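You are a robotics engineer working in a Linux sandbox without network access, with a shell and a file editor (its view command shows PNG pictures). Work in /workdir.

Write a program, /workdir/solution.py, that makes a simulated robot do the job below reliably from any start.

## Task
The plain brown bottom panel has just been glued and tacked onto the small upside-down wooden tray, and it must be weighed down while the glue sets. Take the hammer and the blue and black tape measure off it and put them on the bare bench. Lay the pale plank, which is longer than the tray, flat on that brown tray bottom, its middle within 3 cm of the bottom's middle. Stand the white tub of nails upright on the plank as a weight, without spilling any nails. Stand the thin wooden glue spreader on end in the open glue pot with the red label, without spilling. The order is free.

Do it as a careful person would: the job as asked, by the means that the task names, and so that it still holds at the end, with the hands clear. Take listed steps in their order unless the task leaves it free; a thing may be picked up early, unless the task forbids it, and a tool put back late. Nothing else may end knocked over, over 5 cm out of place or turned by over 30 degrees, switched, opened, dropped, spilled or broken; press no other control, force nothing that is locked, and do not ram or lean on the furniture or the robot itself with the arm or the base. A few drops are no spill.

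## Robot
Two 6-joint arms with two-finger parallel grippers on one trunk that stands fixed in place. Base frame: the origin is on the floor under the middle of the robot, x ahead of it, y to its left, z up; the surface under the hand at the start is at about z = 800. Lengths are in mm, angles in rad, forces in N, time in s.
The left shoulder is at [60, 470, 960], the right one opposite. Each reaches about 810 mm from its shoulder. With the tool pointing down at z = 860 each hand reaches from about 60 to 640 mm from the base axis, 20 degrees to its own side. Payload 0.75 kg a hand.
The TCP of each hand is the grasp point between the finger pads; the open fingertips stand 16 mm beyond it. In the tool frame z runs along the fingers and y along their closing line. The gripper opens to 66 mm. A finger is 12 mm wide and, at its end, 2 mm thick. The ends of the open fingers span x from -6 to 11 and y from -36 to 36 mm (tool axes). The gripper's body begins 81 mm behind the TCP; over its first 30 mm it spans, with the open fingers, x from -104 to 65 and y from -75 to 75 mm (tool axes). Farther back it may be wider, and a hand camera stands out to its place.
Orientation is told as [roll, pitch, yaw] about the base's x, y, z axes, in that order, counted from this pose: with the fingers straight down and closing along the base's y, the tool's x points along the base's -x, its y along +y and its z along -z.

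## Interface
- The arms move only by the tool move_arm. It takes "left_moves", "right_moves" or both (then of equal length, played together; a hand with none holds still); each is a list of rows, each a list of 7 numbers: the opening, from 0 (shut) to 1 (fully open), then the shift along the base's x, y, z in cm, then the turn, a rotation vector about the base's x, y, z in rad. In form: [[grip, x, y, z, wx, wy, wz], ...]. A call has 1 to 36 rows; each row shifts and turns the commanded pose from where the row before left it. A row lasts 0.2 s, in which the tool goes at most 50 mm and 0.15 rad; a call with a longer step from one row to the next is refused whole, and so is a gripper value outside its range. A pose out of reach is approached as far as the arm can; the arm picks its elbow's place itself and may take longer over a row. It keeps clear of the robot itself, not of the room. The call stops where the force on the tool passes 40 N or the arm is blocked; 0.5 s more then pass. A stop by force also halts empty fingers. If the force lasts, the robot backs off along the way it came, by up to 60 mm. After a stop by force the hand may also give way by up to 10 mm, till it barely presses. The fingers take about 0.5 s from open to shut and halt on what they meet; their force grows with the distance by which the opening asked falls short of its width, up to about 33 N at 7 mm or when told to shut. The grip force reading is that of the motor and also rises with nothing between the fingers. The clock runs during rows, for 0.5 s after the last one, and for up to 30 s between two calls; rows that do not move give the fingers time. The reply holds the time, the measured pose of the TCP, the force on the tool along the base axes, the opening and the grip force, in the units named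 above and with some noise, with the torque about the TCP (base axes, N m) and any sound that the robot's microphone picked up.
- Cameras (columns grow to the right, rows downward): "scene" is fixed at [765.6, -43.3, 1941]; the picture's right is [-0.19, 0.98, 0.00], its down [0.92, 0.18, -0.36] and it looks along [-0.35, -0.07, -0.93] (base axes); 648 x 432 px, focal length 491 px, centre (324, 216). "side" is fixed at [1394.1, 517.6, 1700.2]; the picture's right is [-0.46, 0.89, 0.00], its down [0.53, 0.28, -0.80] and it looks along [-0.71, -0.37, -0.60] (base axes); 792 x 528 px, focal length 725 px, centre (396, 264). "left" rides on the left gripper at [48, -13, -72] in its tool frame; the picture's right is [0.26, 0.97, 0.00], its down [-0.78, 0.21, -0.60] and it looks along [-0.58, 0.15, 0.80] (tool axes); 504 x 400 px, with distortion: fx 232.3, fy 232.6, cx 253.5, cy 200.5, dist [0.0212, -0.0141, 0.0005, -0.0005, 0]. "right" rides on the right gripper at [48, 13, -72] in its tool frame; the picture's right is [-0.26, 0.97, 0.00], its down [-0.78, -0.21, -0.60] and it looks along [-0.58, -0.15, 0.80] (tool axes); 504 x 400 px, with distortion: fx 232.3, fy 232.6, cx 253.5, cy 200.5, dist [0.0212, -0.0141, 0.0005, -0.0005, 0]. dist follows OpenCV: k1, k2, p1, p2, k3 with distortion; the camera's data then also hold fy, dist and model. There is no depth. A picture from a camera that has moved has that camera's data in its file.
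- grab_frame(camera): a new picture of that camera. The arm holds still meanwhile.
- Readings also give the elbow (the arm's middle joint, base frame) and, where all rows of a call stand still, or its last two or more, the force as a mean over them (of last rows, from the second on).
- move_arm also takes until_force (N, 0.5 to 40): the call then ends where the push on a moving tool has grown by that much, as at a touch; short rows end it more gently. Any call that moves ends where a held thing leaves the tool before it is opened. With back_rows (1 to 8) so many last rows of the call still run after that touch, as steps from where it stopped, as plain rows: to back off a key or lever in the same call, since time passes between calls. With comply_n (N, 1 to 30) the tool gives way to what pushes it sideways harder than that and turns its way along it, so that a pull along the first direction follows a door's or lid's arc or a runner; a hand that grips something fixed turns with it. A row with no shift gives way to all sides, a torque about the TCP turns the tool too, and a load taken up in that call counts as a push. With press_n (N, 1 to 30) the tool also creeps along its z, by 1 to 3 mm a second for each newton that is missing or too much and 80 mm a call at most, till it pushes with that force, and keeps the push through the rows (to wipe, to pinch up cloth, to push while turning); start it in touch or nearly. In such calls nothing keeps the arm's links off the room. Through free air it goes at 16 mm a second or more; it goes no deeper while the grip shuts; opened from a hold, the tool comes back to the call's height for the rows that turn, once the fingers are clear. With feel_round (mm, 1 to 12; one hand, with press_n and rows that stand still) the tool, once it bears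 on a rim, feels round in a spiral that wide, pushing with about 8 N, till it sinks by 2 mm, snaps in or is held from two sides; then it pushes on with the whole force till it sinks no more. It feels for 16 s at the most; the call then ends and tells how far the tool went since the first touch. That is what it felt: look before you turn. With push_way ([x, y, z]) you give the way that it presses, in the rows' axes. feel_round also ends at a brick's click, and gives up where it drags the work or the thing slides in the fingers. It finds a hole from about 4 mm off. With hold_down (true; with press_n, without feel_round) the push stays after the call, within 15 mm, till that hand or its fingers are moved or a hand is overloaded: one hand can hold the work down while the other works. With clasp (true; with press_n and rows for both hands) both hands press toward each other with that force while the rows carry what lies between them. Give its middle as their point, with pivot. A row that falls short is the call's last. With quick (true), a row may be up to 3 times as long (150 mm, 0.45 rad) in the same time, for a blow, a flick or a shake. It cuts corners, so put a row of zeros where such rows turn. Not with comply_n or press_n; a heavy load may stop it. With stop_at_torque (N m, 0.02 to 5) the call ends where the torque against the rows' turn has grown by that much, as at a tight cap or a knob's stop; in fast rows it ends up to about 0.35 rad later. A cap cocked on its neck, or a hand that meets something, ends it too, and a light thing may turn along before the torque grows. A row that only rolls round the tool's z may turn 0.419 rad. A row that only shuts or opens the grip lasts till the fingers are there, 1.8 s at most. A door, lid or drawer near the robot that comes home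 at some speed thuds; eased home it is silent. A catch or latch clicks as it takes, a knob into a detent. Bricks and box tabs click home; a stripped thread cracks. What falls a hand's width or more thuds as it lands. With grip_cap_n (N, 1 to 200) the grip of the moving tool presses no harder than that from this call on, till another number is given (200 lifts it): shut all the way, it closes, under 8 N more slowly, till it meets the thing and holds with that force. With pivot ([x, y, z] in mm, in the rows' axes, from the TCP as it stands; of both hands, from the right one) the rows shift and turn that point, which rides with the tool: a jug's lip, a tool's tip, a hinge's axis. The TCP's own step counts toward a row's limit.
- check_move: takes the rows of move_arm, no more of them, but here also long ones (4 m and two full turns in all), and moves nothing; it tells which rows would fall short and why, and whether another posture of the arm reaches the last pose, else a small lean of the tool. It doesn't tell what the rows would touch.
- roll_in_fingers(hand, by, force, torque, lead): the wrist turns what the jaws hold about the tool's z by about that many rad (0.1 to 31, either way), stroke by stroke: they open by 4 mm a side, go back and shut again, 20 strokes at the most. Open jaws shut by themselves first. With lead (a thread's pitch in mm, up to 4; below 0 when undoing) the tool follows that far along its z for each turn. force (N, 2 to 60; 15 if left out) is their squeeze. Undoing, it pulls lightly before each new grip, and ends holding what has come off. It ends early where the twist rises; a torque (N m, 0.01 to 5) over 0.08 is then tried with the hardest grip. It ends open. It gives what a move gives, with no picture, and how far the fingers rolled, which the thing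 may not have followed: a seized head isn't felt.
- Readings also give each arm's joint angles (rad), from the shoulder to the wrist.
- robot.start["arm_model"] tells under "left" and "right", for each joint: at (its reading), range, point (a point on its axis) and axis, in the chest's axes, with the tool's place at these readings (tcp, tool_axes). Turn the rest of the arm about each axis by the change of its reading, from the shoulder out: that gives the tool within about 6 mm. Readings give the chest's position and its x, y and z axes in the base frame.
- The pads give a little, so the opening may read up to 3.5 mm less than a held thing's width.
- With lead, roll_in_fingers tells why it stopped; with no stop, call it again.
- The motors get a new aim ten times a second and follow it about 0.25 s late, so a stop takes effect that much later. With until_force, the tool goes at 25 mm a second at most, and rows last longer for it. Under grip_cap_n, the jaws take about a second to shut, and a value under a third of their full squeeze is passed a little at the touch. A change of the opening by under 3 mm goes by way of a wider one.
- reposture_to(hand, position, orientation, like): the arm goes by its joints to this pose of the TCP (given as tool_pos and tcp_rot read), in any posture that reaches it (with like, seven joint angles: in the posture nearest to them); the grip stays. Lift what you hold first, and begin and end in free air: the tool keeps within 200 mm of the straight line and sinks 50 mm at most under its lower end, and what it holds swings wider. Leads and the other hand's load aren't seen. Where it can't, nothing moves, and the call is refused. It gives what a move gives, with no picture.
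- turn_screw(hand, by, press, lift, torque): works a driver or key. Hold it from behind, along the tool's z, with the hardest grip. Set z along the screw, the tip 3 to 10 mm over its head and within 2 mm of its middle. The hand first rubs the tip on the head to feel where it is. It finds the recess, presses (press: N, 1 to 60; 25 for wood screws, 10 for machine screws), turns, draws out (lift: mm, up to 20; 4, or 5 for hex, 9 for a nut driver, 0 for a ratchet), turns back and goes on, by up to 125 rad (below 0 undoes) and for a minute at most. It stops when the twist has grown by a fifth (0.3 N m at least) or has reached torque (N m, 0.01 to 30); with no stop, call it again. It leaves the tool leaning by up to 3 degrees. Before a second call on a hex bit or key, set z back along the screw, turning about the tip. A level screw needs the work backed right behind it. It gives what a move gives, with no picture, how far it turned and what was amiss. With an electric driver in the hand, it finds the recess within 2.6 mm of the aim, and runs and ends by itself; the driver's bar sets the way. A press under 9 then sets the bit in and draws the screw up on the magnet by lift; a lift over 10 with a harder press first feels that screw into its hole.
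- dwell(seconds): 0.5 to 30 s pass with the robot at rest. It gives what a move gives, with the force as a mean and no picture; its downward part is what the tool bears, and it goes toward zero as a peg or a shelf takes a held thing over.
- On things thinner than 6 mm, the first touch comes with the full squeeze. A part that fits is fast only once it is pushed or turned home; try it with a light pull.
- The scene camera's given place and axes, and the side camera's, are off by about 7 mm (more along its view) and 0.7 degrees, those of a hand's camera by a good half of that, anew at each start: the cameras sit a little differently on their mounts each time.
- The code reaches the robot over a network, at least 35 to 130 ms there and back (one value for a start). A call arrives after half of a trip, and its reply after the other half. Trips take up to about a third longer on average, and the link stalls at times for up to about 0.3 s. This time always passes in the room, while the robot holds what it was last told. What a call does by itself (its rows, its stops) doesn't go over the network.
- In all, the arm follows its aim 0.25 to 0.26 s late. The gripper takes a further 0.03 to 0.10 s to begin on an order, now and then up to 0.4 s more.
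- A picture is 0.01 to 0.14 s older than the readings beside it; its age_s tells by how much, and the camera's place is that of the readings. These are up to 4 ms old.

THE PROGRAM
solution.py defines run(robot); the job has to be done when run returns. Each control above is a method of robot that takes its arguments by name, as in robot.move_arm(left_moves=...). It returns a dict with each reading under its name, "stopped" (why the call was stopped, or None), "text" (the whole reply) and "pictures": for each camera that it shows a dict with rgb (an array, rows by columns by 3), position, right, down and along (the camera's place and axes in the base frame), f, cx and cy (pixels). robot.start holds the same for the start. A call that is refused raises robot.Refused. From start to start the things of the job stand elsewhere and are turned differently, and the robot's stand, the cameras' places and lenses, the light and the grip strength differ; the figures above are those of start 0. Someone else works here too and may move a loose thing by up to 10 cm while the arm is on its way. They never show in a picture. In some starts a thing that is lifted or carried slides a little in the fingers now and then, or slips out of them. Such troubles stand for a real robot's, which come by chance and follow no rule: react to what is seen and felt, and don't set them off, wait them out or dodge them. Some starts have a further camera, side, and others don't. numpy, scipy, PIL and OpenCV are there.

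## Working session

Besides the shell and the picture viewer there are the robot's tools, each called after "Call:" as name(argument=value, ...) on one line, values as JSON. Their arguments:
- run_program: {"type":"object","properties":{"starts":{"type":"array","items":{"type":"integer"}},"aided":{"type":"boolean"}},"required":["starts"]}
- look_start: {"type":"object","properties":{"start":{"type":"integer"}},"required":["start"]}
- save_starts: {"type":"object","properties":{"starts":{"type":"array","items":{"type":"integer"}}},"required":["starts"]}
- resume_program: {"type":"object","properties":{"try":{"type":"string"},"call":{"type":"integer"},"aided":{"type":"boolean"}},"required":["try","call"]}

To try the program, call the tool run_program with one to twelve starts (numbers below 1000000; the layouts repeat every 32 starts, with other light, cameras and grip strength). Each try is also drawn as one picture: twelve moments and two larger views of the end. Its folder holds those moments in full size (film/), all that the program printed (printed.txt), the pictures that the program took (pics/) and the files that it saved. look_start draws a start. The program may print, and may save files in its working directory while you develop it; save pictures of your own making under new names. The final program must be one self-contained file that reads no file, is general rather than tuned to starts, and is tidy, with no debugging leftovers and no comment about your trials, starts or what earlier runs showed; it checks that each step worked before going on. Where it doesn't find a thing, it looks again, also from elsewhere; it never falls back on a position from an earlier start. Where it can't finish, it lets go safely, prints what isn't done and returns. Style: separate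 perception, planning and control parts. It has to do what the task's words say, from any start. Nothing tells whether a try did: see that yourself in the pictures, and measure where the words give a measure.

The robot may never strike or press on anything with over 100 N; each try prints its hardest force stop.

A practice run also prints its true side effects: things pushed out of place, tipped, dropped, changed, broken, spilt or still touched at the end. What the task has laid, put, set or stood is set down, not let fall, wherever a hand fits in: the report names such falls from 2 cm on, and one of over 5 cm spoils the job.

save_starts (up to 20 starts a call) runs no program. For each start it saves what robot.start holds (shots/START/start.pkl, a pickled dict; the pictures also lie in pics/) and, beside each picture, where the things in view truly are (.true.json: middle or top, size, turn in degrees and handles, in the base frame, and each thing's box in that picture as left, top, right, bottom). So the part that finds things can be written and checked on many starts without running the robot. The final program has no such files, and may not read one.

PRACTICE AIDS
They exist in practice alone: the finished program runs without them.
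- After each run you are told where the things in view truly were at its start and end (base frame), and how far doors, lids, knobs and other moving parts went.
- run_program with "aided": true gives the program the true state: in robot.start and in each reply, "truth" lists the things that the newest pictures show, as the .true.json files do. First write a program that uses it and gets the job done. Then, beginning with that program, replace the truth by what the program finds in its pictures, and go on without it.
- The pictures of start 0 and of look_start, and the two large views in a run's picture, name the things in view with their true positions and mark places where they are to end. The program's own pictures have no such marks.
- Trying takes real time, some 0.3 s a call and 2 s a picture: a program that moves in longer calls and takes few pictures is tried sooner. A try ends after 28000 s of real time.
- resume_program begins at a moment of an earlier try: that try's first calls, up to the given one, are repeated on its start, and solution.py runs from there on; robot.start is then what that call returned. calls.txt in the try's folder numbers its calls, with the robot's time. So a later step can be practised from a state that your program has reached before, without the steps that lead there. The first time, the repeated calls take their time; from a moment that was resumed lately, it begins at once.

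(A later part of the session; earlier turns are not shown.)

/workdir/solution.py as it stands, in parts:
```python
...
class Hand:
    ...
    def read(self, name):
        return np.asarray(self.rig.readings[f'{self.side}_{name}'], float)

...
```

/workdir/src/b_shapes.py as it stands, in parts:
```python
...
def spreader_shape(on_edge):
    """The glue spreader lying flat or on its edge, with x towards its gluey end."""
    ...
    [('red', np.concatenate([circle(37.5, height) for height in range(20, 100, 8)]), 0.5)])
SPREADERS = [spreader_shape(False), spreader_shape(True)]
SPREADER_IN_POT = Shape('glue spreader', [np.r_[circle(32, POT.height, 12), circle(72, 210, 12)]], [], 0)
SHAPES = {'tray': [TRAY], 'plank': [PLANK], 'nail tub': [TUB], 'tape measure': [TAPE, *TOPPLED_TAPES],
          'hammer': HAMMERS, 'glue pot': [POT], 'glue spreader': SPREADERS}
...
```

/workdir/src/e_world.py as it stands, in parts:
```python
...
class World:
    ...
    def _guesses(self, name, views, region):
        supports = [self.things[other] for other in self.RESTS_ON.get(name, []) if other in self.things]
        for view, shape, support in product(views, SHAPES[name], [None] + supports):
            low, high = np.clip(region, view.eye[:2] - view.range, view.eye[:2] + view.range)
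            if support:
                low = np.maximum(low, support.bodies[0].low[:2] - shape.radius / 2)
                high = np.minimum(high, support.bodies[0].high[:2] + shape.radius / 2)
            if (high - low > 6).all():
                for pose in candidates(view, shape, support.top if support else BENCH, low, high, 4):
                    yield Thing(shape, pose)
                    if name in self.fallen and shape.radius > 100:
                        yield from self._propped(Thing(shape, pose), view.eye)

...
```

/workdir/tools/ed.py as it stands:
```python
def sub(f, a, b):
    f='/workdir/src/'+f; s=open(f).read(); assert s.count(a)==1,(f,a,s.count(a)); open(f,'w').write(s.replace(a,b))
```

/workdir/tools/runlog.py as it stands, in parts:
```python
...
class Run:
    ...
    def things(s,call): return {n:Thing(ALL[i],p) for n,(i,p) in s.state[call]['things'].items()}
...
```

```bash
cd /workdir && cat src/h_control.py src/i_job.py
```

```text
from g_plan import *


# ======================================================================================
# Control
# ======================================================================================

class Setback(Exception):
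    """A step went otherwise than planned."""


class Stop(Setback):
    """The arm stopped short of its aim."""


class Rig:
    """The robot's two hands and its scene camera."""

    def __init__(self, robot, world):
        self.robot, self.world, self.readings = robot, world, robot.start
        self.hands = {side: Hand(self, side) for side in ('left', 'right')}

    def picture(self, camera):
        return View(self.robot.grab_frame(camera=camera)['pictures'][camera])

    def scene(self):
        view = self.picture('scene')
        for hand in self.hands.values():
            view.block(hand.bodies(), 10)
        return view


class Hand:
    """One arm with its gripper and its camera. Poses are true ones, unless they are called readings."""

    FAST, SLOW = 34.0, 9.0

    def __init__(self, rig, side):
        self.rig, self.world, self.side = rig, rig.world, side
        self.arm = Arm(rig.robot.start, side)
        self.planner = Planner(self.arm, rig.world)
        self.mount = self.given_mount = inverse(self.reading) @ View(rig.robot.start['pictures'][side]).pose
        self.mount_known = False
        self.grip = 1.0
        self.load = self.first_sight = None

    def read(self, name):
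        return np.asarray(self.rig.readings[f'{self.side}_{name}'], float)

    @property
    def reading(self):
        return frame(Rotation.from_euler('xyz', self.read('tcp_rot')).as_matrix() @ TOOL_DOWN, self.read('tool_pos'))

    @property
    def pose(self):
        return self.arm.true(self.reading)

    @property
    def opening(self):
        return float(self.read('opening'))

    @property
    def presses(self):
        """Whether the tool bears down on something by more than the joints' friction can feign."""
        return self.read('contact_force')[2] > 16

    def bodies(self):
        joints = self.arm.links(self.arm.joints(self.pose))[1]
        cube = box(*[(-32, 32)] * 3)
        links = [Solid(np.r_[start + cube, end + cube]) for start, end in (joints[1:3], joints[2:4])]
        return links + [body.at(self.pose) for body in PALM + finger_bodies(self.opening)]

    def hold(self, load):
        """Note what the hand holds, in the tool's frame, and keep the world up to date with it."""
        self.load = load
        if load:
            self.world.things[load.name] = Thing(load.shape, self.pose @ load.pose)

    def send(self, steps):
        """Play steps of the tool with the present grip."""
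        rows = [[float(self.grip), *map(float, step[:3] / 10), *map(float, step[3:])] for step in steps]
        for first in range(0, len(rows), 36):
            self.rig.readings = self.rig.robot.move_arm(**{f'{self.side}_moves': rows[first:first + 36]})
            self.hold(self.load)
            if self.load and self.opening < HANDLING[self.load.shape].width[0]:
                name, self.load = self.load.name, None
                self.world.drop(name)
                raise Setback(f'the {name} slipped out of the fingers')
            if self.rig.readings['stopped'] and np.any(steps):
                raise Stop(f"the {self.side} arm {self.rig.readings['stopped']}")

    def move(self, leg, speed):
        """Go along a leg at a speed in mm a row, gently at its ends and where the arm is stretched."""
        readings = self.arm.reading(leg.path(self.arm, self.pose))
        steps = difference(readings[:-1], readings[1:])
        speeds = np.interp(self.arm.stretch(readings[1:]), (510, 570), (speed, 7))
        clock = np.r_[0, np.cumsum(np.maximum(length(steps[:, :3]), 280 * length(steps[:, 3:])) / speeds + 1e-9)]
        count = int(clock[-1]) + (3 if clock[-1] > 2 else 1)
        paces = np.minimum(np.minimum(np.arange(count), np.arange(count)[::-1]) + 1, 2.5)
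        places = np.interp(np.r_[0, np.cumsum(paces)] / paces.sum() * clock[-1], clock, np.arange(len(clock)))
        index = np.minimum(places.astype(int), len(steps) - 1)
        poses = moved(readings[index], steps[index] * (places - index)[:, None])
        self.send(difference(poses[:-1], poses[1:]))

    def miss(self, pose):
        miss = difference(self.pose, pose)
        return max(length(miss[:3]), 80 * length(miss[3:]))

    def settle(self, pose, tolerance, tries=3):
        """Make up for the soft joints' lag till the tool is within a tolerance of a pose."""
        for _ in range(tries):
            if self.miss(pose) > tolerance and not self.presses:
                self.move(Leg(pose), self.SLOW)
        if self.miss(pose) > 4 * tolerance + 5:
            raise Stop(f'the {self.side} hand fell short of its aim')

    def follow(self, route, speed):
        for leg in route:
            self.move(leg, speed)
            self.settle(leg.end, 6, 1)

    def rest(self):
        self.send(np.zeros((2, 6)))

    def set_opening(self, opening):
        self.grip = opening / FULL_OPENING
        self.rest()

    def look(self):
        """Take a picture, find from the bench in it where the hand truly is, and return the view."""
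        view = self.rig.picture(self.side)
        reading = view.pose @ inverse(self.given_mount)
        if not self.mount_known and self.opening > FULL_OPENING - 2:
            mount = locate_mount(view, self.given_mount, self.opening)
            if mount is not None:
                self.mount, self.mount_known = mount, True
        tool = self.arm.true(reading)
        view.pose = tool @ self.mount
        view.block([body.at(tool) for body in finger_bodies(self.opening + bool(self.load))], 2)
        covariance = self.world.map.locate(view, self.world.bodies(), np.clip(3 * self.arm.doubt(reading), 18, 75))
        if covariance is not None:
            tool = view.pose @ inverse(self.mount)
            lever = np.eye(6)
            lever[:3, 3:] = np.cross(tool[:3, 3] - view.eye, np.eye(3))
            unsure = np.diag((STEP_SCALE * (0 if self.mount_known else 4)) ** 2)
            self.arm.learn(reading, tool, lever @ covariance @ lever.T + unsure)
            view.pose = self.arm.true(reading) @ self.mount
        view.range = 550 * min(1, 4 / self.arm.doubt(reading))
        if self.load:
            self.world.things[self.load.name] = Thing(self.load.shape, self.arm.true(reading) @ self.load.pose)
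        return view

    def travel(self, pose):
        """Take the empty hand to a pose in free air."""
        route = self.planner.route(self.pose, pose, self.opening)
        if route is None:
            raise Setback(f'no clear way for the {self.side} hand')
        self.follow(route, self.FAST)

    def park(self):
        """Take the empty hand to where it hides nothing of the bench."""
        parked = station(self.side, *PARKED)
        route = self.planner.route(self.pose, parked, self.opening) if self.world.things else None
        self.follow(route or self.planner.escape(self.pose, parked), self.FAST)
        self.grip = 1.0

    def go_in(self, pose, handling):
        """From just before a grasp, bring the open fingers round a thing."""
        for distance in (16, 6):
            if not self.presses:
                self.move(Leg(handling.away(pose, distance)), self.SLOW)
        self.settle(pose, 1.5, 2)

    def take(self, thing, grasp):
        """Shut the fingers on a thing, and check by their opening that they have it."""
        least, most = HANDLING[thing.shape].width
        self.set_opening(0)
        if not least < self.opening < most:
            raise Setback(f'the fingers missed the {thing.name}')
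        self.hold(Thing(thing.shape, inverse(aligned(thing.shape, grasp))))
        self.first_sight = self.look() if thing.shape in SPREADERS else None

    def check_hold(self, view):
        """Make sure that the spreader, which has to go into a narrow mouth, still sits as it was taken."""
        if self.first_sight and has_swung(self.first_sight, view, self.mount, self.load):
            self.first_sight = None
            raise Setback('the glue spreader has swung in the fingers')

    def rise_to(self, height):
        """Go straight up, aiming beyond the height by what the arm lags at this reach."""
        if height > self.pose[2, 3] + 3:
            lifted = self.planner.highest(self.pose, height - self.pose[2, 3])
            self.move(Leg(raised(lifted, 0.04 * length((lifted[:3, 3] - self.arm.shoulder)[:2]))), self.SLOW)
            self.settle(lifted, 6, 2)

    def lower(self, pose):
        """Bring the load down towards where the tool has this pose, till the load is borne."""
        for height in (16, 9):
            if not self.presses:
                self.move(Leg(raised(pose, height)), self.SLOW)
        stalls = 0
        for _ in range(40):
            if stalls == 2 or self.presses:
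                break
            before = self.pose[2, 3]
            self.send([-3 * np.r_[Z, 0, 0, 0]])
            stalls = stalls + 1 if before - self.pose[2, 3] < 1.2 else 0
        self.send([5 * np.r_[Z, 0, 0, 0]])

    def take_up_slack(self):
        """After a move down, wind up the shoulder's friction, so that a move up keeps its line from the start."""
        hoisted = self.arm.links(self.arm.joints(self.reading) - (0, 0.02, 0, 0, 0, 0))[0]
        self.send([difference(self.reading, hoisted)] * 2)

    def let_go(self, handling, retreat=0.0):
        """Open the fingers and draw the hand back from between the things."""
        self.load = None
        self.set_opening(handling.opening)
        clear = handling.away(self.pose, handling.standoff + retreat)
        self.take_up_slack()
        self.move(Leg(clear), 1.5 * self.SLOW)
        self.settle(clear, 5, 1)
from h_control import *


# ======================================================================================
# The job
# ======================================================================================

class Job:
    """Looks at the bench, does the next open step, and looks again."""

    MOST_TRIES = 7

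    def __init__(self, robot):
        self.robot, self.world = robot, World()
        self.rig = Rig(robot, self.world)
        self.hands = list(self.rig.hands.values())
        self.tries, self.searches = Counter(), Counter()

    def run(self):
        for hand in self.hands:
            self.attempt(hand, hand.park)
        while True:
            self.survey()
            name, plan = self.next_move()
            if plan is None:
                break
            self.tries[name] += 1
            hand = self.rig.hands[plan.side]
            self.attempt(hand, self.transfer, hand, name, plan)
        for words in self.undone():
            print('Not done, or not seen to be done:', words)

    def undone(self):
        world = self.world
        steps = [('the tape measure onto the bare bench', world.lies_aside('tape measure')),
                 ('the hammer onto the bare bench', world.lies_aside('hammer')),
                 ('the plank onto the middle of the tray', world.plank_laid()),
                 ('the nail tub onto the plank', world.plank_laid() and world.tub_stands()),
                 ('the glue spreader into the pot', world.spreader_stands())]
        return [words for words, done in steps if not done]

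    def open_moves(self):
        """What could be moved now, and to what goal, in the order of the job."""
        world, tools = self.world, ('tape measure', 'hammer')
        if world.knows('tray'):
            yield from ((name, aside_goal) for name in tools if not world.lies_aside(name))
            if world.plank_laid():
                if not world.tub_stands():
                    yield 'nail tub', tub_goal
            elif world.knows('plank') and not any(world.offset(name, 'tray') is not None for name in tools):
                if 'nail tub' in world.things and tub_in_the_way(world):
                    yield 'nail tub', aside_goal
                else:
                    yield 'plank', plank_goal
        if world.knows('glue pot') and not world.spreader_stands():
            yield 'glue spreader', pot_goal

    def next_move(self):
        for name, goal_for in self.open_moves():
            if self.world.knows(name) and self.tries[name] < self.MOST_TRIES:
                plan = plan_step([hand.planner for hand in self.hands], self.world.things[name], goal_for)
                if plan:
                    return name, plan
        return None, None

    def survey(self):
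        """Bring the world up to date from the scene camera, and from nearby for things that have to be sought."""
        world, scene = self.world, self.rig.scene()
        reach = 220 if world.things else np.inf
        world.check_pot(scene)
        world.track(SHAPES, [scene], SHAPES)
        sought = [name for name in SHAPES if not world.knows(name) and self.searches[name] < self.MOST_TRIES]
        self.searches.update(sought)
        world.find(sought, [scene], reach)
        world.chart(scene)
        views = [scene]
        for lookouts in LOOKOUTS:
            if sought:
                for hand in self.hands:
                    self.attempt(hand, self.tour, hand, lookouts, views)
                world.find(sought, views, reach)
                world.chart(scene)
                sought = [name for name in sought if not world.knows(name)]

    def tour(self, hand, lookouts, views):
        for lookout in lookouts:
            hand.travel(station(hand.side, *lookout))
            views.append(hand.look())
        hand.park()

    def attempt(self, hand, action, *arguments):
        """Do something with a hand. After a setback, leave the hand empty and parked."""
        for step in (partial(action, *arguments), *[partial(self.recover, hand)] * 3, partial(self.give_up, hand)):
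            try:
                return step()
            except (Setback, self.robot.Refused) as reason:
                print('Setback:', reason)

    def recover(self, hand):
        """Put a load aside on the bare bench, and park."""
        hand.rest()
        if hand.load:
            self.deliver(hand, aside_goal)
        else:
            hand.rise_to(min(hand.pose[2, 3] + 60, BENCH + 150))
        hand.park()

    def give_up(self, hand):
        """Set a load down where it is, and park."""
        if hand.load:
            hand.lower(raised(hand.pose, -self.world.gaps_below(self.world.things[hand.load.name]).min()))
            hand.let_go(HANDLING[hand.load.shape])
        hand.park()

    def transfer(self, hand, name, plan):
        self.pick(hand, name, self.approach(hand, name, plan))
        self.deliver(hand, plan.goal)
        hand.park()

    def approach(self, hand, name, plan):
        """Bring the hand before a thing, planning anew if anything has moved meanwhile. Returns the grasp."""
        world, cost = self.world, plan.cost
        for _ in range(4):
            changed = self.go_before(hand, name, plan.grasp)
            if not changed:
                return plan.grasp
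            print('Not where it was:', ', '.join(changed))
            plan = world.knows(name) and best_plan([hand.planner], world.things[name], plan.goal)
            if not plan or plan.cost > cost + 1.5:
                break
        raise Setback(f'the way to the {name} has to be planned anew')

    def go_before(self, hand, name, grasp):
        """Go to above a grasp and then to just before it; stop where anything is seen to have moved, and return that."""
        thing = self.world.things[name]
        handling = HANDLING[thing.shape]
        before = handling.away(thing.pose @ grasp, handling.standoff)
        for pose in (hand.planner.highest(before, 90, 0.5), before):
            hand.travel(pose)
            changed = self.changes([hand.look(), self.rig.scene()], [name])
            if changed:
                break
        return changed

    def pick(self, hand, name, grasp):
        """Bring the fingers round a thing and shut them on it; or back off the same way."""
        things, handling = self.world.things, HANDLING[self.world.things[name].shape]
        hand.set_opening(handling.opening)
        try:
            hand.settle(handling.away(things[name].pose @ grasp, handling.standoff - 16), 2.5)
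            self.check_close_up(hand, name)
            hand.go_in(things[name].pose @ grasp, handling)
            self.check_close_up(hand, name)
            hand.take(things[name], grasp)
        except Setback:
            hand.let_go(handling)
            raise

    def check_close_up(self, hand, name):
        """With the hand close over a thing and hiding much of it, give way only if it shows in another place."""
        world, thing = self.world, self.world.things[name]
        world.track([name], [hand.look(), self.rig.scene()])
        world.lost.discard(name)
        if thing.apart(world.things[name]) > 12:
            raise Setback(f'not where it was: {name}')

    def changes(self, views, watched, held=None):
        """Follow the things in new views; returns those that have moved, and the watched ones that are lost."""
        world = self.world
        before = {name: thing for name, thing in world.things.items() if name != held}
        world.track(before, views, watched)
        return [name for name, thing in before.items()
                if (name in watched and name in world.lost) or thing.apart(world.things[name]) > 15]

    def deliver(self, hand, goal_for):
        """Set the load down at its goal, and let go of it."""
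        goal, placed = self.carry(hand, goal_for)
        pose = placed.pose @ inverse(hand.load.pose)
        hand.settle(raised(pose, goal.hover), 2.5)
        hand.lower(pose)
        if abs(hand.pose[2, 3] - pose[2, 3]) > 42:
            raise Setback(f'the {placed.name} has come down on something else')
        self.world.put(placed)
        hand.let_go(HANDLING[placed.shape], goal.retreat)

    def carry(self, hand, goal_for):
        """Lift the load, take it to above its goal and make sure of both from there. Returns the goal and the place."""
        world, name = self.world, hand.load.name
        height = hand.pose[2, 3] + LIFT
        for _ in range(8):
            try:
                hand.rise_to(height)
                goal = goal_for(world, world.things[name], hand.arm)
                delivery = hand.planner.delivery(hand.pose, hand.load, goal)
                if delivery is None:
                    raise Setback(f'no clear way for the {name}')
                placed, route = delivery
                hand.follow(route, HANDLING[placed.shape].speed)
            except Stop as reason:
                print('Setback:', reason)
                height, placed = max(height, hand.pose[2, 3] + 10), None
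            views = [hand.look(), self.rig.scene()]
            changed = self.changes(views, goal.on if placed else (), name)
            if placed and not world.knows(*goal.on):
                break
            if placed and not changed:
                if goal.on:
                    hand.check_hold(views[0])
                return goal, placed
        raise Setback(f'the place for the {name} cannot be made sure of')


def run(robot):
    Job(robot).run()
```

```bash
cd /workdir && cat src/z_debug.py tools/build.py tools/drop_head.py tools/dbg.sh tools/shp0.py tools/ed.py
```

```text
# ---------------- development only ----------------
import os, pickle, time, traceback
np.set_printoptions(suppress=True, linewidth=200, precision=1)
_LOG, _STATES, _LINES = [], [], []
_CLOCK = [0.0]
_ALL = [shape for shapes in SHAPES.values() for shape in shapes] + [SPREADER_IN_POT]


def _slim(reply):
    reply = dict(reply)
    reply['pictures'] = {k: {a: b for a, b in v.items() if a != 'rgb'} for k, v in reply.get('pictures', {}).items()}
    return reply


class _Recorder:
    def __init__(self, robot):
        self._robot, self.start, self.Refused = robot, robot.start, robot.Refused
        _LOG.append(('start', {}, _slim(robot.start)))

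    def __getattr__(self, name):
        def call(**kw):
            reply = getattr(self._robot, name)(**kw)
            _LOG.append((name, kw, _slim(reply)))
            _CLOCK[0] = reply.get('time_s', _CLOCK[0])
            if reply.get('stopped'):
                _say('STOPPED', reply['stopped'], '|', reply['text'][:300].replace('\n', ' '))
            for line in reply.get('text', '').split('\n'):
                if 'sound' in line or 'heard' in line or 'thud' in line:
                    _say('SOUND', line)
            return reply
        return call


def _say(*a):
    _LINES.append(f'[{len(_LOG) - 1} t{_CLOCK[0]:.0f}] ' + ' '.join(map(str, a)))


_print = print


def print(*a):
    _say('PRINT', *a)
    _print(f't{_CLOCK[0]:.0f}', *a)


def _six(d):
    return np.r_[d[:3], np.degrees(d[3:])]


def _wrap(owner, name, after):
    inner = getattr(owner, name) if owner else globals()[name]

    def outer(*a, **k):
        result = inner(*a, **k)
        after(result, *a, **k)
        return result
    setattr(owner, name, outer) if owner else globals().__setitem__(name, outer)


def _truth(name):
    for _, _, reply in _LOG[::-1]:
        if 'truth' in reply:
            for t in reply['truth']:
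                if t['name'] == name and 'centre' in t:
                    return f"TRUE {t['centre']} yaw {t['yaw']} tilt {t.get('tilt')} z {t.get('foot_top_z')}"
            break
    return ''


def _place(t):
    return f'{t.name[:9]} {apply(t.pose, [t.shape.middle])[0].round()} {np.degrees(heading(t.pose)):.0f}'


def _state(view, world, hand=None):
    _STATES.append(dict(
        call=len(_LOG) - 1, camera=hand.side if hand else 'scene', pose=view.pose, range=view.range,
        blockers=[(b.corners, b.planes, m) for b, m in view._blockers],
        things={n: (_ALL.index(t.shape), t.pose) for n, t in world.things.items()},
        **(dict(mount=hand.mount, opening=hand.opening, load=hand.load and (_ALL.index(hand.load.shape), hand.load.pose)) if hand else {})))
    if hand and hand.load:
        t = world.things[hand.load.name]
        _say('HELD', _place(t), 'tilt', round(np.degrees(np.arccos(np.clip(t.pose[2, 2], -1, 1))), 1), _truth(t.name), 'open', hand.opening)


_wrap(Hand, 'look', lambda v, h: _state(v, h.world, h))
_wrap(Rig, 'scene', lambda v, rig: _state(v, rig.world))
_wrap(Hand, 'send', lambda r, h, steps: _say('   send', h.side[0], len(steps), _six(np.sum(steps, 0)), '->', h.pose[:3, 3], 'F', h.read('contact_force'), 'open', h.opening))
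_wrap(Arm, 'learn', lambda r, arm, reading, true, cov: _say('  learn', arm.side[0], _six(difference(reading, true)), 'left over', _six(difference(arm.true(reading), true))))
_wrap(BenchMap, 'locate', lambda r, *a: r is None and _say('  locate FAILED'))
_wrap(None, 'locate_mount', lambda r, v, m, o: _say('  mount', None if r is None else _six(difference(m, r))))
_wrap(World, 'find', lambda r, w, names, views, *a: names and _say('find', [_place(w.things[n]) if w.knows(n) else n + ' MISSING' for n in names]))
_wrap(World, 'track', lambda r, w, names, views, *a: _say('track lost', list(w.lost), [_place(t) for t in w.things.values()]))
_wrap(None, 'plan_step', lambda r, p, t, g: _say('PLAN', t.name, g.__name__, r and (r.side, float(round(r.cost, 1)), 'tips', apply(r.grasp, [FINGERTIPS])[0], 'z', r.grasp[:3, 2] * 10, 'direct', r.goal is g)))
_wrap(Hand, 'take', lambda r, h, t, g: _say('TAKEN', t.name, 'open', h.opening, 'grip', h.read('grasp_force')))
_wrap(None, 'change', lambda r, *a: _say('change', round(r, 2)))
_wrap(None, 'has_swung', lambda r, *a: _say('swung', r))
_wrap(Hand, 'settle', lambda r, h, pose, tol, *a: _say('  settled', tol, round(h.miss(pose), 1)))
_wrap(Hand, 'lower', lambda r, h, pose: _say('LOWERED', _six(difference(pose, h.pose)), _place(h.world.things[h.load.name])))
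_run = run


def run(robot):
    try:
        _run(_Recorder(robot))
    except Exception:
        traceback.print_exc()
        _say(traceback.format_exc())
    print('cpu', round(time.process_time()), 'calls', len(_LOG))
    if 'REPLAY' not in os.environ:
        pickle.dump((_LOG, _STATES), open('log.pkl', 'wb'))
        open('debug.txt', 'w').write('\n'.join(_LINES) + '\n')
import glob,re,sys
parts=[]
for f in sorted(glob.glob('/workdir/src/*.py')):
    if 'z_debug' in f and 'final' in sys.argv: continue
    s=re.sub(r'^from [a-z]_\w+ import \*\n','',open(f).read(),flags=re.M)
    parts.append(s.strip('\n')+'\n')
open('/workdir/solution.py','w').write('\n\n'.join(parts))
print(sum(p.count('\n') for p in parts),'lines')


# forced drops: the fingers open in the middle of a carry
_plain_send = Hand.send
_DROP = {}


def _dropping_send(hand, steps):
    steps = np.array(steps, float)
    name = hand.load and hand.load.name
    if name in _NAMES and name not in _DROP and length(steps[:, :2].sum(0)) > 60:
        random = np.random.default_rng(int(abs(hand.rig.robot.start['left_tool_pos'][0]) * 10) + len(name))
        world, load = hand.world, hand.load
        poses = [hand.pose]
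        for step in steps:
            poses.append(moved(poses[-1], step))
        share = []
        for pose in poses[1:]:
            t = Thing(load.shape, pose @ load.pose)
            over = t.skin[:, 2] - world.gaps_below(t) > BENCH + 5
            middle = apply(t.pose, [(load.shape.balance, 0, 0)])
            share.append(over.any() and not world.things['tray'].covers(middle)[0])
        rows = np.nonzero(share)[0]
        row = random.choice(rows) if len(rows) else random.integers(len(steps) // 4, max(len(steps) * 3 // 4, 1))
        _DROP[name] = row
        grip = hand.grip
        rows = [[1.0 if i > row else 0.0, *map(float, s[:3] / 10), *map(float, s[3:])] for i, s in enumerate(steps[:row + 1])]
        hand.rig.robot.move_arm(**{f'{hand.side}_moves': (rows + [[1.0, 0, 0, 0, 0, 0, 0]] * 4 + [[0.0, 0, 0, 0, 0, 0, 0]] * 3)[-36:]})
        print('FORCED DROP', name, row, len(steps))
        steps = np.zeros((2, 6))
    _plain_send(hand, steps)


Hand.send = _dropping_send
#!/bin/bash
# dbg.sh RUN from to [all]
f=/workdir/runs/$1/debug.txt
awk -v a=${2:-0} -v b=${3:-99999} '{n=substr($1,2)+0; if(n>=a&&n<=b) print}' $f | if [ -z "$4" ]; then grep -v "  send\|  settled\|  learn\|locate FAILED\|  mount\|track lost \[\]"; else cat; fi | sed 's/  */ /g' | cut -c1-${W:-220}
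"""which shape the scene view picks over the saved starts"""
from runlog import *
def one(s):
    d,th=load(s); v=View(d['pictures']['scene']); out=[]
    dark=cv2.morphologyEx((v.rgb.max(2)<100).astype(np.uint8),cv2.MORPH_OPEN,np.ones((5,5)))
    n_,lab,st,_=cv2.connectedComponentsWithStats(dark); arm=(st[lab,4]>2500)&(lab>0); arm=cv2.dilate(arm.astype(np.uint8),np.ones((9,9))).astype(np.float32)
    T={SH[n].name:true_thing(n,th[NAMES[n]]) for n in SH if NAMES[n] in th}; w=World()
    if 'tray' not in T: return out
    w.things['tray']=T['tray']; r=w._search('tray',[v],w._around(T['tray'],60))
    if r: w.things['tray']=r.thing
    for n in ('tape measure','glue spreader'):
        if n not in T: continue
        tt=T[n]
        if sample(arm,v.project(tt.skin)).mean()>0.03: continue
        R=[w._rate(w._refit(g,[v]),[v]) for g in w._guesses(n,[v],w._around(tt,130)) if w._possible(g,12)]
        R=[r for r in R if r.colours is not None and w._possible(r.thing,7) and length(r.thing.middle-tt.middle)<60]
        m=lambda own:max((r.merit for r in R if (r.thing.shape is tt.shape)==own),default=-.2)
        out.append((s,n,m(True),m(False)))
    return out
if __name__=='__main__':
    res=sum(Pool(2).map(one,starts()),[]); pc=lambda a:' '.join(f'{100*x:4.0f}' for x in np.percentile(a,[0,5,50,95,100]))
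    for n in ('tape measure','glue spreader'):
        a=np.array([(r[0],r[2],r[3]) for r in res if r[1]==n]); print(n,len(a),pc(a[:,1]),'|',pc(a[:,2]),'| diff',pc(a[:,1]-a[:,2]),a[a[:,1]<a[:,2],0])
def sub(f, a, b):
    f='/workdir/src/'+f; s=open(f).read(); assert s.count(a)==1,(f,a,s.count(a)); open(f,'w').write(s.replace(a,b))
```

```bash
cd /workdir && ls runs | tail -30 && cat tools/runlog.py && export OMP_NUM_THREADS=1 && cd tools && time python3 shp0.py
```

```text
020_start115
020_start122
020_start87
020_start88
020_start91
020_start92
020_start93
020_start94
020_start95
021_start124
021_start129
021_start130
021_start131
021_start132
021_start133
021_start134
021_start135
021_start136
021_start137
021_start138
021_start95
022_start136
023_start136
024_start136
025_start139
025_start140
025_start141
025_start142
025_start143
025_start144
from det0 import *
from i_job import *
np.set_printoptions(suppress=True,linewidth=190,precision=1)
ALL=[shape for shapes in SHAPES.values() for shape in shapes]+[SPREADER_IN_POT]
TNAME={'tray':'tray bottom'}
class Run:
    def __init__(s,name):
        s.name=name; s.dir='/workdir/runs/'+name
        s.log,s.states=pickle.load(open(s.dir+'/log.pkl','rb'))
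        k=int(name[:3]); M=[0,1,2,3,6,6,7,8,9,11] if k<=14 else [0,1,2,3,6,7,8,9,11] if k<=23 else [0,1,2,3,4,5,6,7,8,9,11] if k<=25 else range(12)
        for st in s.states:
            st['things']={n:(M[i],p) for n,(i,p) in st['things'].items()}
            if st.get('load'): st['load']=(M[st['load'][0]],st['load'][1])
        f=sorted((x for x in glob.glob(s.dir+'/pics/*.png') if '/000_' not in x),key=lambda x:int(os.path.basename(x).split('_')[0]))
        s.files={st['call']:x for st,x in zip(s.states,f)}; s.state={st['call']:st for st in s.states}
    def view(s,call):
        st=s.state[call]; p=dict(s.log[call][2]['pictures'][st['camera']]); p['rgb']=cv2.imread(s.files[call])[...,::-1]
        v=View(p); v.pose=st['pose']; v.range=st.get('range',550 if st['camera']!='scene' else np.inf); v._blockers=[(Solid(c,pl),m) for c,pl,m in st['blockers']]
        return v
    def things(s,call): return {n:Thing(ALL[i],p) for n,(i,p) in s.state[call]['things'].items()}
    def truth(s,call): return {t['name']:t for t in s.log[call][2].get('truth',[]) if 'centre' in t}
KEY={v:k for k,v in NAMES.items()}; MINE={k:SH[k].name for k in SH}
def to_map(r):
    """planar similarity truth->map from the first survey"""
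    c=[s['call'] for s in r.states if s['camera']=='scene'][1]; T=r.things(c); tr={}
    for s in r.states[:6]: tr.update(r.truth(s['call']))
    A=[];B=[]
    for n in ('tray bottom','plank','nail tub','glue pot','tape measure','hammer'):
        m=MINE[KEY[n]]
        if n in tr and m in T:
            b=apply(T[m].pose,[T[m].shape.middle])[0,:2]
            if length(b-tr[n]['centre'][:2])<40: A.append(tr[n]['centre'][:2]); B.append(b)
    A=np.array(A)@(1,1j);B=np.array(B)@(1,1j); a,b=A-A.mean(),B-B.mean(); k=(np.vdot(a,b)+1e4)/(np.vdot(a,a)+1e4)
    return lambda p:(lambda z:np.array([z.real,z.imag]))(k*(p[0]+1j*p[1]-A.mean())+B.mean()), np.angle(k)
def true_things(r):
    """for each state the true resting things in the map frame"""
    f,dy=to_map(r); last={}; out={}; hs=r.things([s['call'] for s in r.states if s['camera']=='scene'][1]).get('hammer')
    for s in r.states:
        tr=r.truth(s['call']); fresh=set()
        for n,t in tr.items():
            if n not in KEY: continue
            k=KEY[n]; sh=hs.shape if k=='hammer' and hs else SH[k]; foot=t['foot_top_z'][0] if k!='tray' else 800
            rest=[h for h in (800,852,872) if abs(foot-h)<3]
            if not rest or t['tilt']>2: last.pop(sh.name,None); continue
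            R=about(Z,np.radians(t['yaw'])+dy+(np.pi if k in('hammer','spreader') else 0))
            p=np.r_[f(t['centre']),0]-R@sh.middle; p[2]=rest[0]
            last[sh.name]=Thing(sh,frame(R,p)); fresh.add(sh.name)
        out[s['call']]=(dict(last),fresh)
    return out
tape measure 83   26   38   67   79   82 |   -2    8   21   35   47 | diff    1   25   45   60   65 []
glue spreader 78   12   53   76   99  102 |  -31   63   86   95   99 | diff  -51  -34   -4   18   73 [     0.      2.      3.      5.      7.      8.     10.     16.     19.     21.     22.     25.     30.     33.     38.     39.     46.     47.     49.     50.     53.     56.     58.
   1020.   1021.   1022.   1025.   1029.   1030.   1031.   1034.   1035. 500017. 500018. 500019. 500021. 500022. 500027. 500028. 500029. 500030. 500032. 500034.]
real	0m56.488s
user	1m43.980s
sys	0m2.347s
```

```bash
cd /workdir/tools && python3 - <<'E'
from ed import sub
sub('e_world.py', """        supports = [self.things[other] for other in self.RESTS_ON.get(name, []) if other in self.things]
        for view, shape, support in product(views, SHAPES[name], [None] + supports):
""", """        supports = [self.things[other] for other in self.RESTS_ON.get(name, []) if other in self.things]
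        shapes = [shape for shape in SHAPES[name] if shape is not SPREADER_ON_EDGE or name in self.lost & self.fallen]
        for view, shape, support in product(views, shapes, [None] + supports):
""")
sub('b_shapes.py', "SPREADERS = [spreader_shape(False), spreader_shape(True)]\n", "SPREADER_ON_EDGE = spreader_shape(True)\nSPREADERS = [spreader_shape(False), SPREADER_ON_EDGE]\n")
E
cd /workdir && python3 tools/build.py && cat tools/drop_head.py >> solution.py && echo "_NAMES = ('plank','glue spreader')" >> solution.py && python3 -c "import ast;ast.parse(open('solution.py').read())"
```

```text
2046 lines
```

Call:
run_program(starts=[140,141,142,143,144], aided=true)

```text
start 140: the program ran to its end; ended at 686 s after 343 calls; force stops 0; side effects: none; picture: runs/026_start140/film.png
truly, at the start (base frame, mm): tape measure middle [460.0, -144.0, 885.0], turned 90.0 degrees; concrete bench top [930.0, 60.0, 800.0], turned 90.0 degrees; hammer middle [535.0, -132.0, 863.0], turned 90.0 degrees; plank middle [321.0, -157.0, 810.0], turned 90.0 degrees; tray bottom middle [510.0, -84.0, 849.0], turned 90.0 degrees; nail tub middle [520.0, 237.0, 827.0], turned 178.0 degrees; glue spreader middle [315.0, 382.0, 805.0], turned -53.0 degrees; glue pot top [353.0, 132.0, 804.0], turned 132.0 degrees; glue pot middle [353.0, 132.0, 858.0], turned 132.0 degrees; tray frame middle [510.0, -84.0, 823.0], turned 90.0 degrees; dry leaf middle [618.0, -380.0, 805.0], turned 26.0 degrees; dry leaf middle [671.0, -391.0, 802.0], turned 25.0 degrees; sanding block middle [310.0, -570.0, 815.0], turned 98.0 degrees
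truly, at the end (base frame, mm): tape measure middle [554.0, -389.0, 833.0], turned 90.0 degrees; concrete bench top [930.0, 60.0, 800.0], turned 90.0 degrees; hammer middle [430.0, -391.0, 811.0], turned 69.0 degrees; plank middle [513.0, -88.0, 862.0], turned 90.0 degrees; tray bottom middle [511.0, -84.0, 849.0], turned 90.0 degrees; nail tub middle [511.0, -96.0, 899.0], turned -159.0 degrees; glue spreader middle [333.0, 119.0, 905.0], turned -147.0 degrees; glue pot top [353.0, 132.0, 804.0], turned 131.0 degrees; timber block middle [350.0, 800.0, 822.0], turned 95.0 degrees; short slat middle [300.0, -950.0, 806.0], turned 86.0 degrees; sanding block middle [310.0, -570.0, 815.0], turned 98.0 degrees; short slat middle [370.0, -955.0, 806.0], turned 93.0 degrees
t264 FORCED DROP plank 5 14
t265 Setback: the plank slipped out of the fingers
t485 Setback: the glue spreader slipped out of the fingers
t565 FORCED DROP glue spreader 21 27
t566 Setback: the glue spreader slipped out of the fingers
t686 cpu 221 calls 344

start 141: the program ran to its end; ended at 768 s after 380 calls; force stops 0; side effects: none; picture: runs/026_start141/film.png
truly, at the start (base frame, mm): tape measure middle [510.0, -222.0, 885.0], turned 90.0 degrees; concrete bench top [980.0, 10.0, 800.0], turned 90.0 degrees; hammer middle [585.0, -210.0, 863.0], turned 90.0 degrees; plank middle [301.0, -237.0, 810.0], turned 90.0 degrees; tray bottom middle [560.0, -162.0, 849.0], turned 90.0 degrees; nail tub middle [588.0, 92.0, 827.0], turned 97.0 degrees; glue spreader middle [491.0, 399.0, 805.0], turned -73.0 degrees; glue pot top [436.0, 164.0, 804.0], turned -44.0 degrees; glue pot middle [436.0, 164.0, 858.0], turned -44.0 degrees; tray frame middle [560.0, -162.0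, 823.0], turned 90.0 degrees; dry leaf middle [668.0, -430.0, 805.0], turned 26.0 degrees; sanding block middle [360.0, -620.0, 815.0], turned 98.0 degrees
truly, at the end (base frame, mm): tape measure middle [415.0, -212.0, 833.0], turned 90.0 degrees; hammer middle [436.0, -427.0, 811.0], turned 85.0 degrees; plank middle [563.0, -161.0, 862.0], turned 90.0 degrees; tray bottom middle [560.0, -162.0, 849.0], turned 90.0 degrees; nail tub middle [567.0, -165.0, 899.0], turned 37.0 degrees; glue spreader middle [447.0, 152.0, 898.0], turned -41.0 degrees; glue pot top [436.0, 164.0, 804.0], turned -44.0 degrees; sanding block middle [360.0, -620.0, 815.0], turned 98.0 degrees
t250 FORCED DROP plank 7 17
t251 Setback: the plank slipped out of the fingers
t605 Setback: not where it was: glue spreader
t664 FORCED DROP glue spreader 100 111
t665 Setback: the glue spreader slipped out of the fingers
t768 cpu 267 calls 381

start 142: the program ran to its end; ended at 729 s after 364 calls; force stops 0; side effects: none; picture: runs/026_start142/film.png
truly, at the start (base frame, mm): tape measure middle [460.0, -171.0, 885.0], turned 90.0 degrees; concrete bench top [930.0, 10.0, 800.0], turned 90.0 degrees; hammer middle [535.0, -159.0, 863.0], turned 90.0 degrees; plank middle [358.0, -197.0, 810.0], turned 90.0 degrees; tray bottom middle [510.0, -111.0, 849.0], turned 90.0 degrees; nail tub middle [553.0, 176.0, 827.0], turned 172.0 degrees; glue spreader middle [321.0, 323.0, 805.0], turned 179.0 degrees; glue pot top [312.0, 139.0, 804.0], turned 71.0 degrees; glue pot middle [312.0, 139.0, 858.0], turned 71.0 degrees; tray frame middle [510.0, -111.0, 823.0], turned 90.0 degrees; dry leaf middle [618.0, -430.0, 805.0], turned 26.0 degrees
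truly, at the end (base frame, mm): tape measure middle [533.0, -409.0, 833.0], turned 90.0 degrees; hammer middle [450.0, -416.0, 811.0], turned 75.0 degrees; plank middle [514.0, -109.0, 862.0], turned 90.0 degrees; tray bottom middle [511.0, -111.0, 849.0], turned 90.0 degrees; nail tub middle [521.0, -112.0, 899.0], turned 107.0 degrees; glue spreader middle [315.0, 157.0, 897.0], turned 82.0 degrees; glue pot top [312.0, 139.0, 804.0], turned 71.0 degrees; timber block middle [350.0, 750.0, 822.0], turned 95.0 degrees; sanding block middle [310.0, -620.0, 815.0], turned 98.0 degrees
t237 Not where it was: plank
t271 FORCED DROP plank 6 14
t272 Setback: the plank slipped out of the fingers
t368 Setback: the plank slipped out of the fingers
t720 FORCED DROP glue spreader 27 28
t721 Setback: the glue spreader slipped out of the fingers
t729 cpu 273 calls 365

start 143: the program ran to its end; ended at 722 s after 288 calls; force stops 0; side effects: plank tipped; plank was dropped, not set down; plank was let fall 8 cm into its place; picture: runs/026_start143/film.png
truly, at the start (base frame, mm): tape measure middle [510.0, -176.0, 885.0], turned 90.0 degrees; concrete bench top [980.0, 60.0, 800.0], turned 90.0 degrees; hammer middle [585.0, -164.0, 863.0], turned 90.0 degrees; plank middle [330.0, -156.0, 810.0], turned 90.0 degrees; tray bottom middle [560.0, -116.0, 849.0], turned 90.0 degrees; nail tub middle [609.0, 106.0, 827.0], turned -152.0 degrees; glue spreader middle [506.0, 379.0, 805.0], turned -89.0 degrees; glue pot top [335.0, 197.0, 804.0], turned -116.0 degrees; glue pot middle [335.0, 197.0, 858.0], turned -116.0 degrees; sanding block middle [360.0, -570.0, 815.0], turned 98.0 degrees; tray frame middle [530.0, -635.0, 823.0], turned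 94.0 degrees; short slat middle [350.0, -950.0, 806.0], turned 86.0 degrees; short slat middle [420.0, -955.0, 806.0], turned 93.0 degrees; long slat middle [495.0, -910.0, 806.0], turned 88.0 degrees; long slat middle [570.0, -915.0, 806.0], turned 92.0 degrees; tray frame middle [560.0, -116.0, 823.0], turned 90.0 degrees
truly, at the end (base frame, mm): tape measure middle [416.0, -193.0, 833.0], turned 95.0 degrees; concrete bench top [980.0, 60.0, 800.0], turned 90.0 degrees; hammer middle [482.0, -421.0, 811.0], turned 60.0 degrees; plank middle [437.0, -139.0, 827.0], turned 95.0 degrees; tray bottom middle [560.0, -116.0, 849.0], turned 90.0 degrees; nail tub middle [609.0, 106.0, 827.0], turned -152.0 degrees; glue spreader middle [328.0, 182.0, 898.0], turned -117.0 degrees; glue pot top [335.0, 197.0, 804.0], turned -116.0 degrees; timber block middle [400.0, 800.0, 822.0], turned 95.0 degrees; short slat middle [350.0, -950.0, 806.0], turned 86.0 degrees; sanding block middle [360.0, -570.0, 815.0], turned 98.0 degrees
t275 FORCED DROP plank 8 16
t276 Setback: the plank slipped out of the fingers
t435 FORCED DROP glue spreader 29 35
t436 Setback: the glue spreader slipped out of the fingers
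t722 Not done, or not seen to be done: the plank onto the middle of the tray
t722 Not done, or not seen to be done: the nail tub onto the plank
t722 cpu 267 calls 289

start 144: the program ran to its end; ended at 764 s after 398 calls; force stops 0; side effects: none; picture: runs/026_start144/film.png
truly, at the start (base frame, mm): tape measure middle [460.0, -67.0, 885.0], turned 90.0 degrees; concrete bench top [930.0, 10.0, 800.0], turned 90.0 degrees; hammer middle [536.0, -55.0, 863.0], turned 90.0 degrees; plank middle [278.0, 21.0, 810.0], turned 90.0 degrees; tray bottom middle [510.0, -7.0, 849.0], turned 90.0 degrees; nail tub middle [531.0, 219.0, 827.0], turned 164.0 degrees; glue spreader middle [506.0, 453.0, 805.0], turned -125.0 degrees; glue pot top [380.0, 304.0, 804.0], turned -156.0 degrees; sanding block middle [310.0, -620.0, 815.0], turned 98.0 degrees; glue pot middle [380.0, 304.0, 858.0], turned -156.0 degrees; tray frame middle [480.0, -685.0, 823.0], turned 94.0 degrees; glue pot lid middle [650.0, 400.0, 805.0], turned 90.0 degrees; dry leaf middle [655.0, -622.0, 803.0], turned 33.0 degrees; long slat middle [445.0, -960.0, 806.0], turned 88.0 degrees; dry leaf middle [692.0, -558.0, 805.0], turned -61.0 degrees; long slat middle [520.0, -965.0, 806.0], turned 92.0 degrees
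truly, at the end (base frame, mm): tape measure middle [488.0, -250.0, 833.0], turned 90.0 degrees; concrete bench top [930.0, 10.0, 800.0], turned 90.0 degrees; hammer middle [394.0, 128.0, 811.0], turned 91.0 degrees; plank middle [514.0, -6.0, 862.0], turned 76.0 degrees; tray bottom middle [511.0, -7.0, 849.0], turned 90.0 degrees; nail tub middle [514.0, -12.0, 899.0], turned 179.0 degrees; glue spreader middle [361.0, 320.0, 905.0], turned 140.0 degrees; glue pot top [380.0, 304.0, 804.0], turned -156.0 degrees; timber block middle [350.0, 750.0, 822.0], turned 95.0 degrees; sanding block middle [310.0, -620.0, 815.0], turned 98.0 degrees; short slat middle [300.0, -1000.0, 806.0], turned 86.0 degrees; short slat middle [370.0, -1005.0, 806.0], turned 93.0 degrees
t308 FORCED DROP plank 6 18
t309 Setback: the plank slipped out of the fingers
t378 Not where it was: plank
t378 Setback: the way to the plank has to be planned anew
t661 FORCED DROP glue spreader 9 24
t662 Setback: the glue spreader slipped out of the fingers
t764 cpu 278 calls 399
```

```bash
cd /workdir && cat tools/slips.py && ls runs/025_start143 runs/026_start143 && export OMP_NUM_THREADS=1 && cd tools && python3 slips.py 2>&1 | tail -40
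```

```text
from runlog import *
import re
n=0
for d in sorted(os.listdir('/workdir/runs')):
    f=f'/workdir/runs/{d}/debug.txt'
    if not os.path.exists(f) or int(d[:3]) in (18,19,22,23): continue
    try: L,S=pickle.load(open(f'/workdir/runs/{d}/log.pkl','rb'))
    except Exception: continue
    n+=1
    for i,(name,kw,rep) in enumerate(L):
        if rep.get('stopped') and 'left the tool' in rep['stopped']:
            side='left' if 'left_moves' in kw else 'right'
            taken=[l for l in open(f) if 'TAKEN' in l and int(l[1:].split()[0])<=i]
            if not taken: continue
            t=taken[-1]; c=int(t[1:].split()[0]); nm=re.search(r'TAKEN (.*?) open',t).group(1)
            p0=np.array(L[c][2].get(side+'_tool_pos') or L[c-1][2][side+'_tool_pos']); p1=np.array(rep[side+'_tool_pos'])
            after=[x for l in L[i:i+8] for x in l[2].get('truth',[]) if x['name']==nm and 'centre' in x]
            print(d,nm,'rise',round(p1[2]-p0[2]),'across',round(length((p1-p0)[:2])),'->',after and (after[-1]['foot_top_z'],after[-1]['tilt']))
print(n,'runs')
runs/025_start143:
calls.txt
debug.txt
film
film.png
log.pkl
pics
printed.txt
solution.py

runs/026_start143:
calls.txt
debug.txt
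film
film.png
log.pkl
pics
printed.txt
solution.py
015_start78 plank rise 78 across 6 -> ([800.0, 820.0], 0)
017_start82 plank rise 93 across 189 -> ([852.0, 872.0], 0)
017_start83 hammer rise 28 across 105 -> ([850.0, 875.0], 1)
017_start83 glue spreader rise 179 across 8 -> ([798.0, 810.0], 179)
017_start85 plank rise 94 across 4 -> ([800.0, 820.0], 0)
020_start115 plank rise 77 across 5 -> ([800.0, 820.0], 0)
020_start88 plank rise 83 across 1 -> ([800.0, 820.0], 0)
020_start95 hammer rise 25 across 92 -> ([851.0, 875.0], 0)
021_start124 glue spreader rise 134 across 5 -> ([798.0, 810.0], 179)
021_start129 hammer rise 36 across 3 -> ([851.0, 875.0], 0)
021_start129 hammer rise 65 across 248 -> ([799.0, 823.0], 0)
021_start129 plank rise 25 across 5 -> ([800.0, 820.0], 0)
021_start136 tape measure rise 38 across 121 -> ([800.0, 832.0], 90)
021_start95 glue spreader rise 26 across 3 -> ([800.0, 810.0], 0)
021_start95 glue spreader rise 153 across 4 -> ([798.0, 810.0], 172)
026_start140 glue spreader rise 25 across 1 -> ([800.0, 810.0], 0)
026_start142 plank rise 20 across 4 -> ([800.0, 820.0], 0)
56 runs
```

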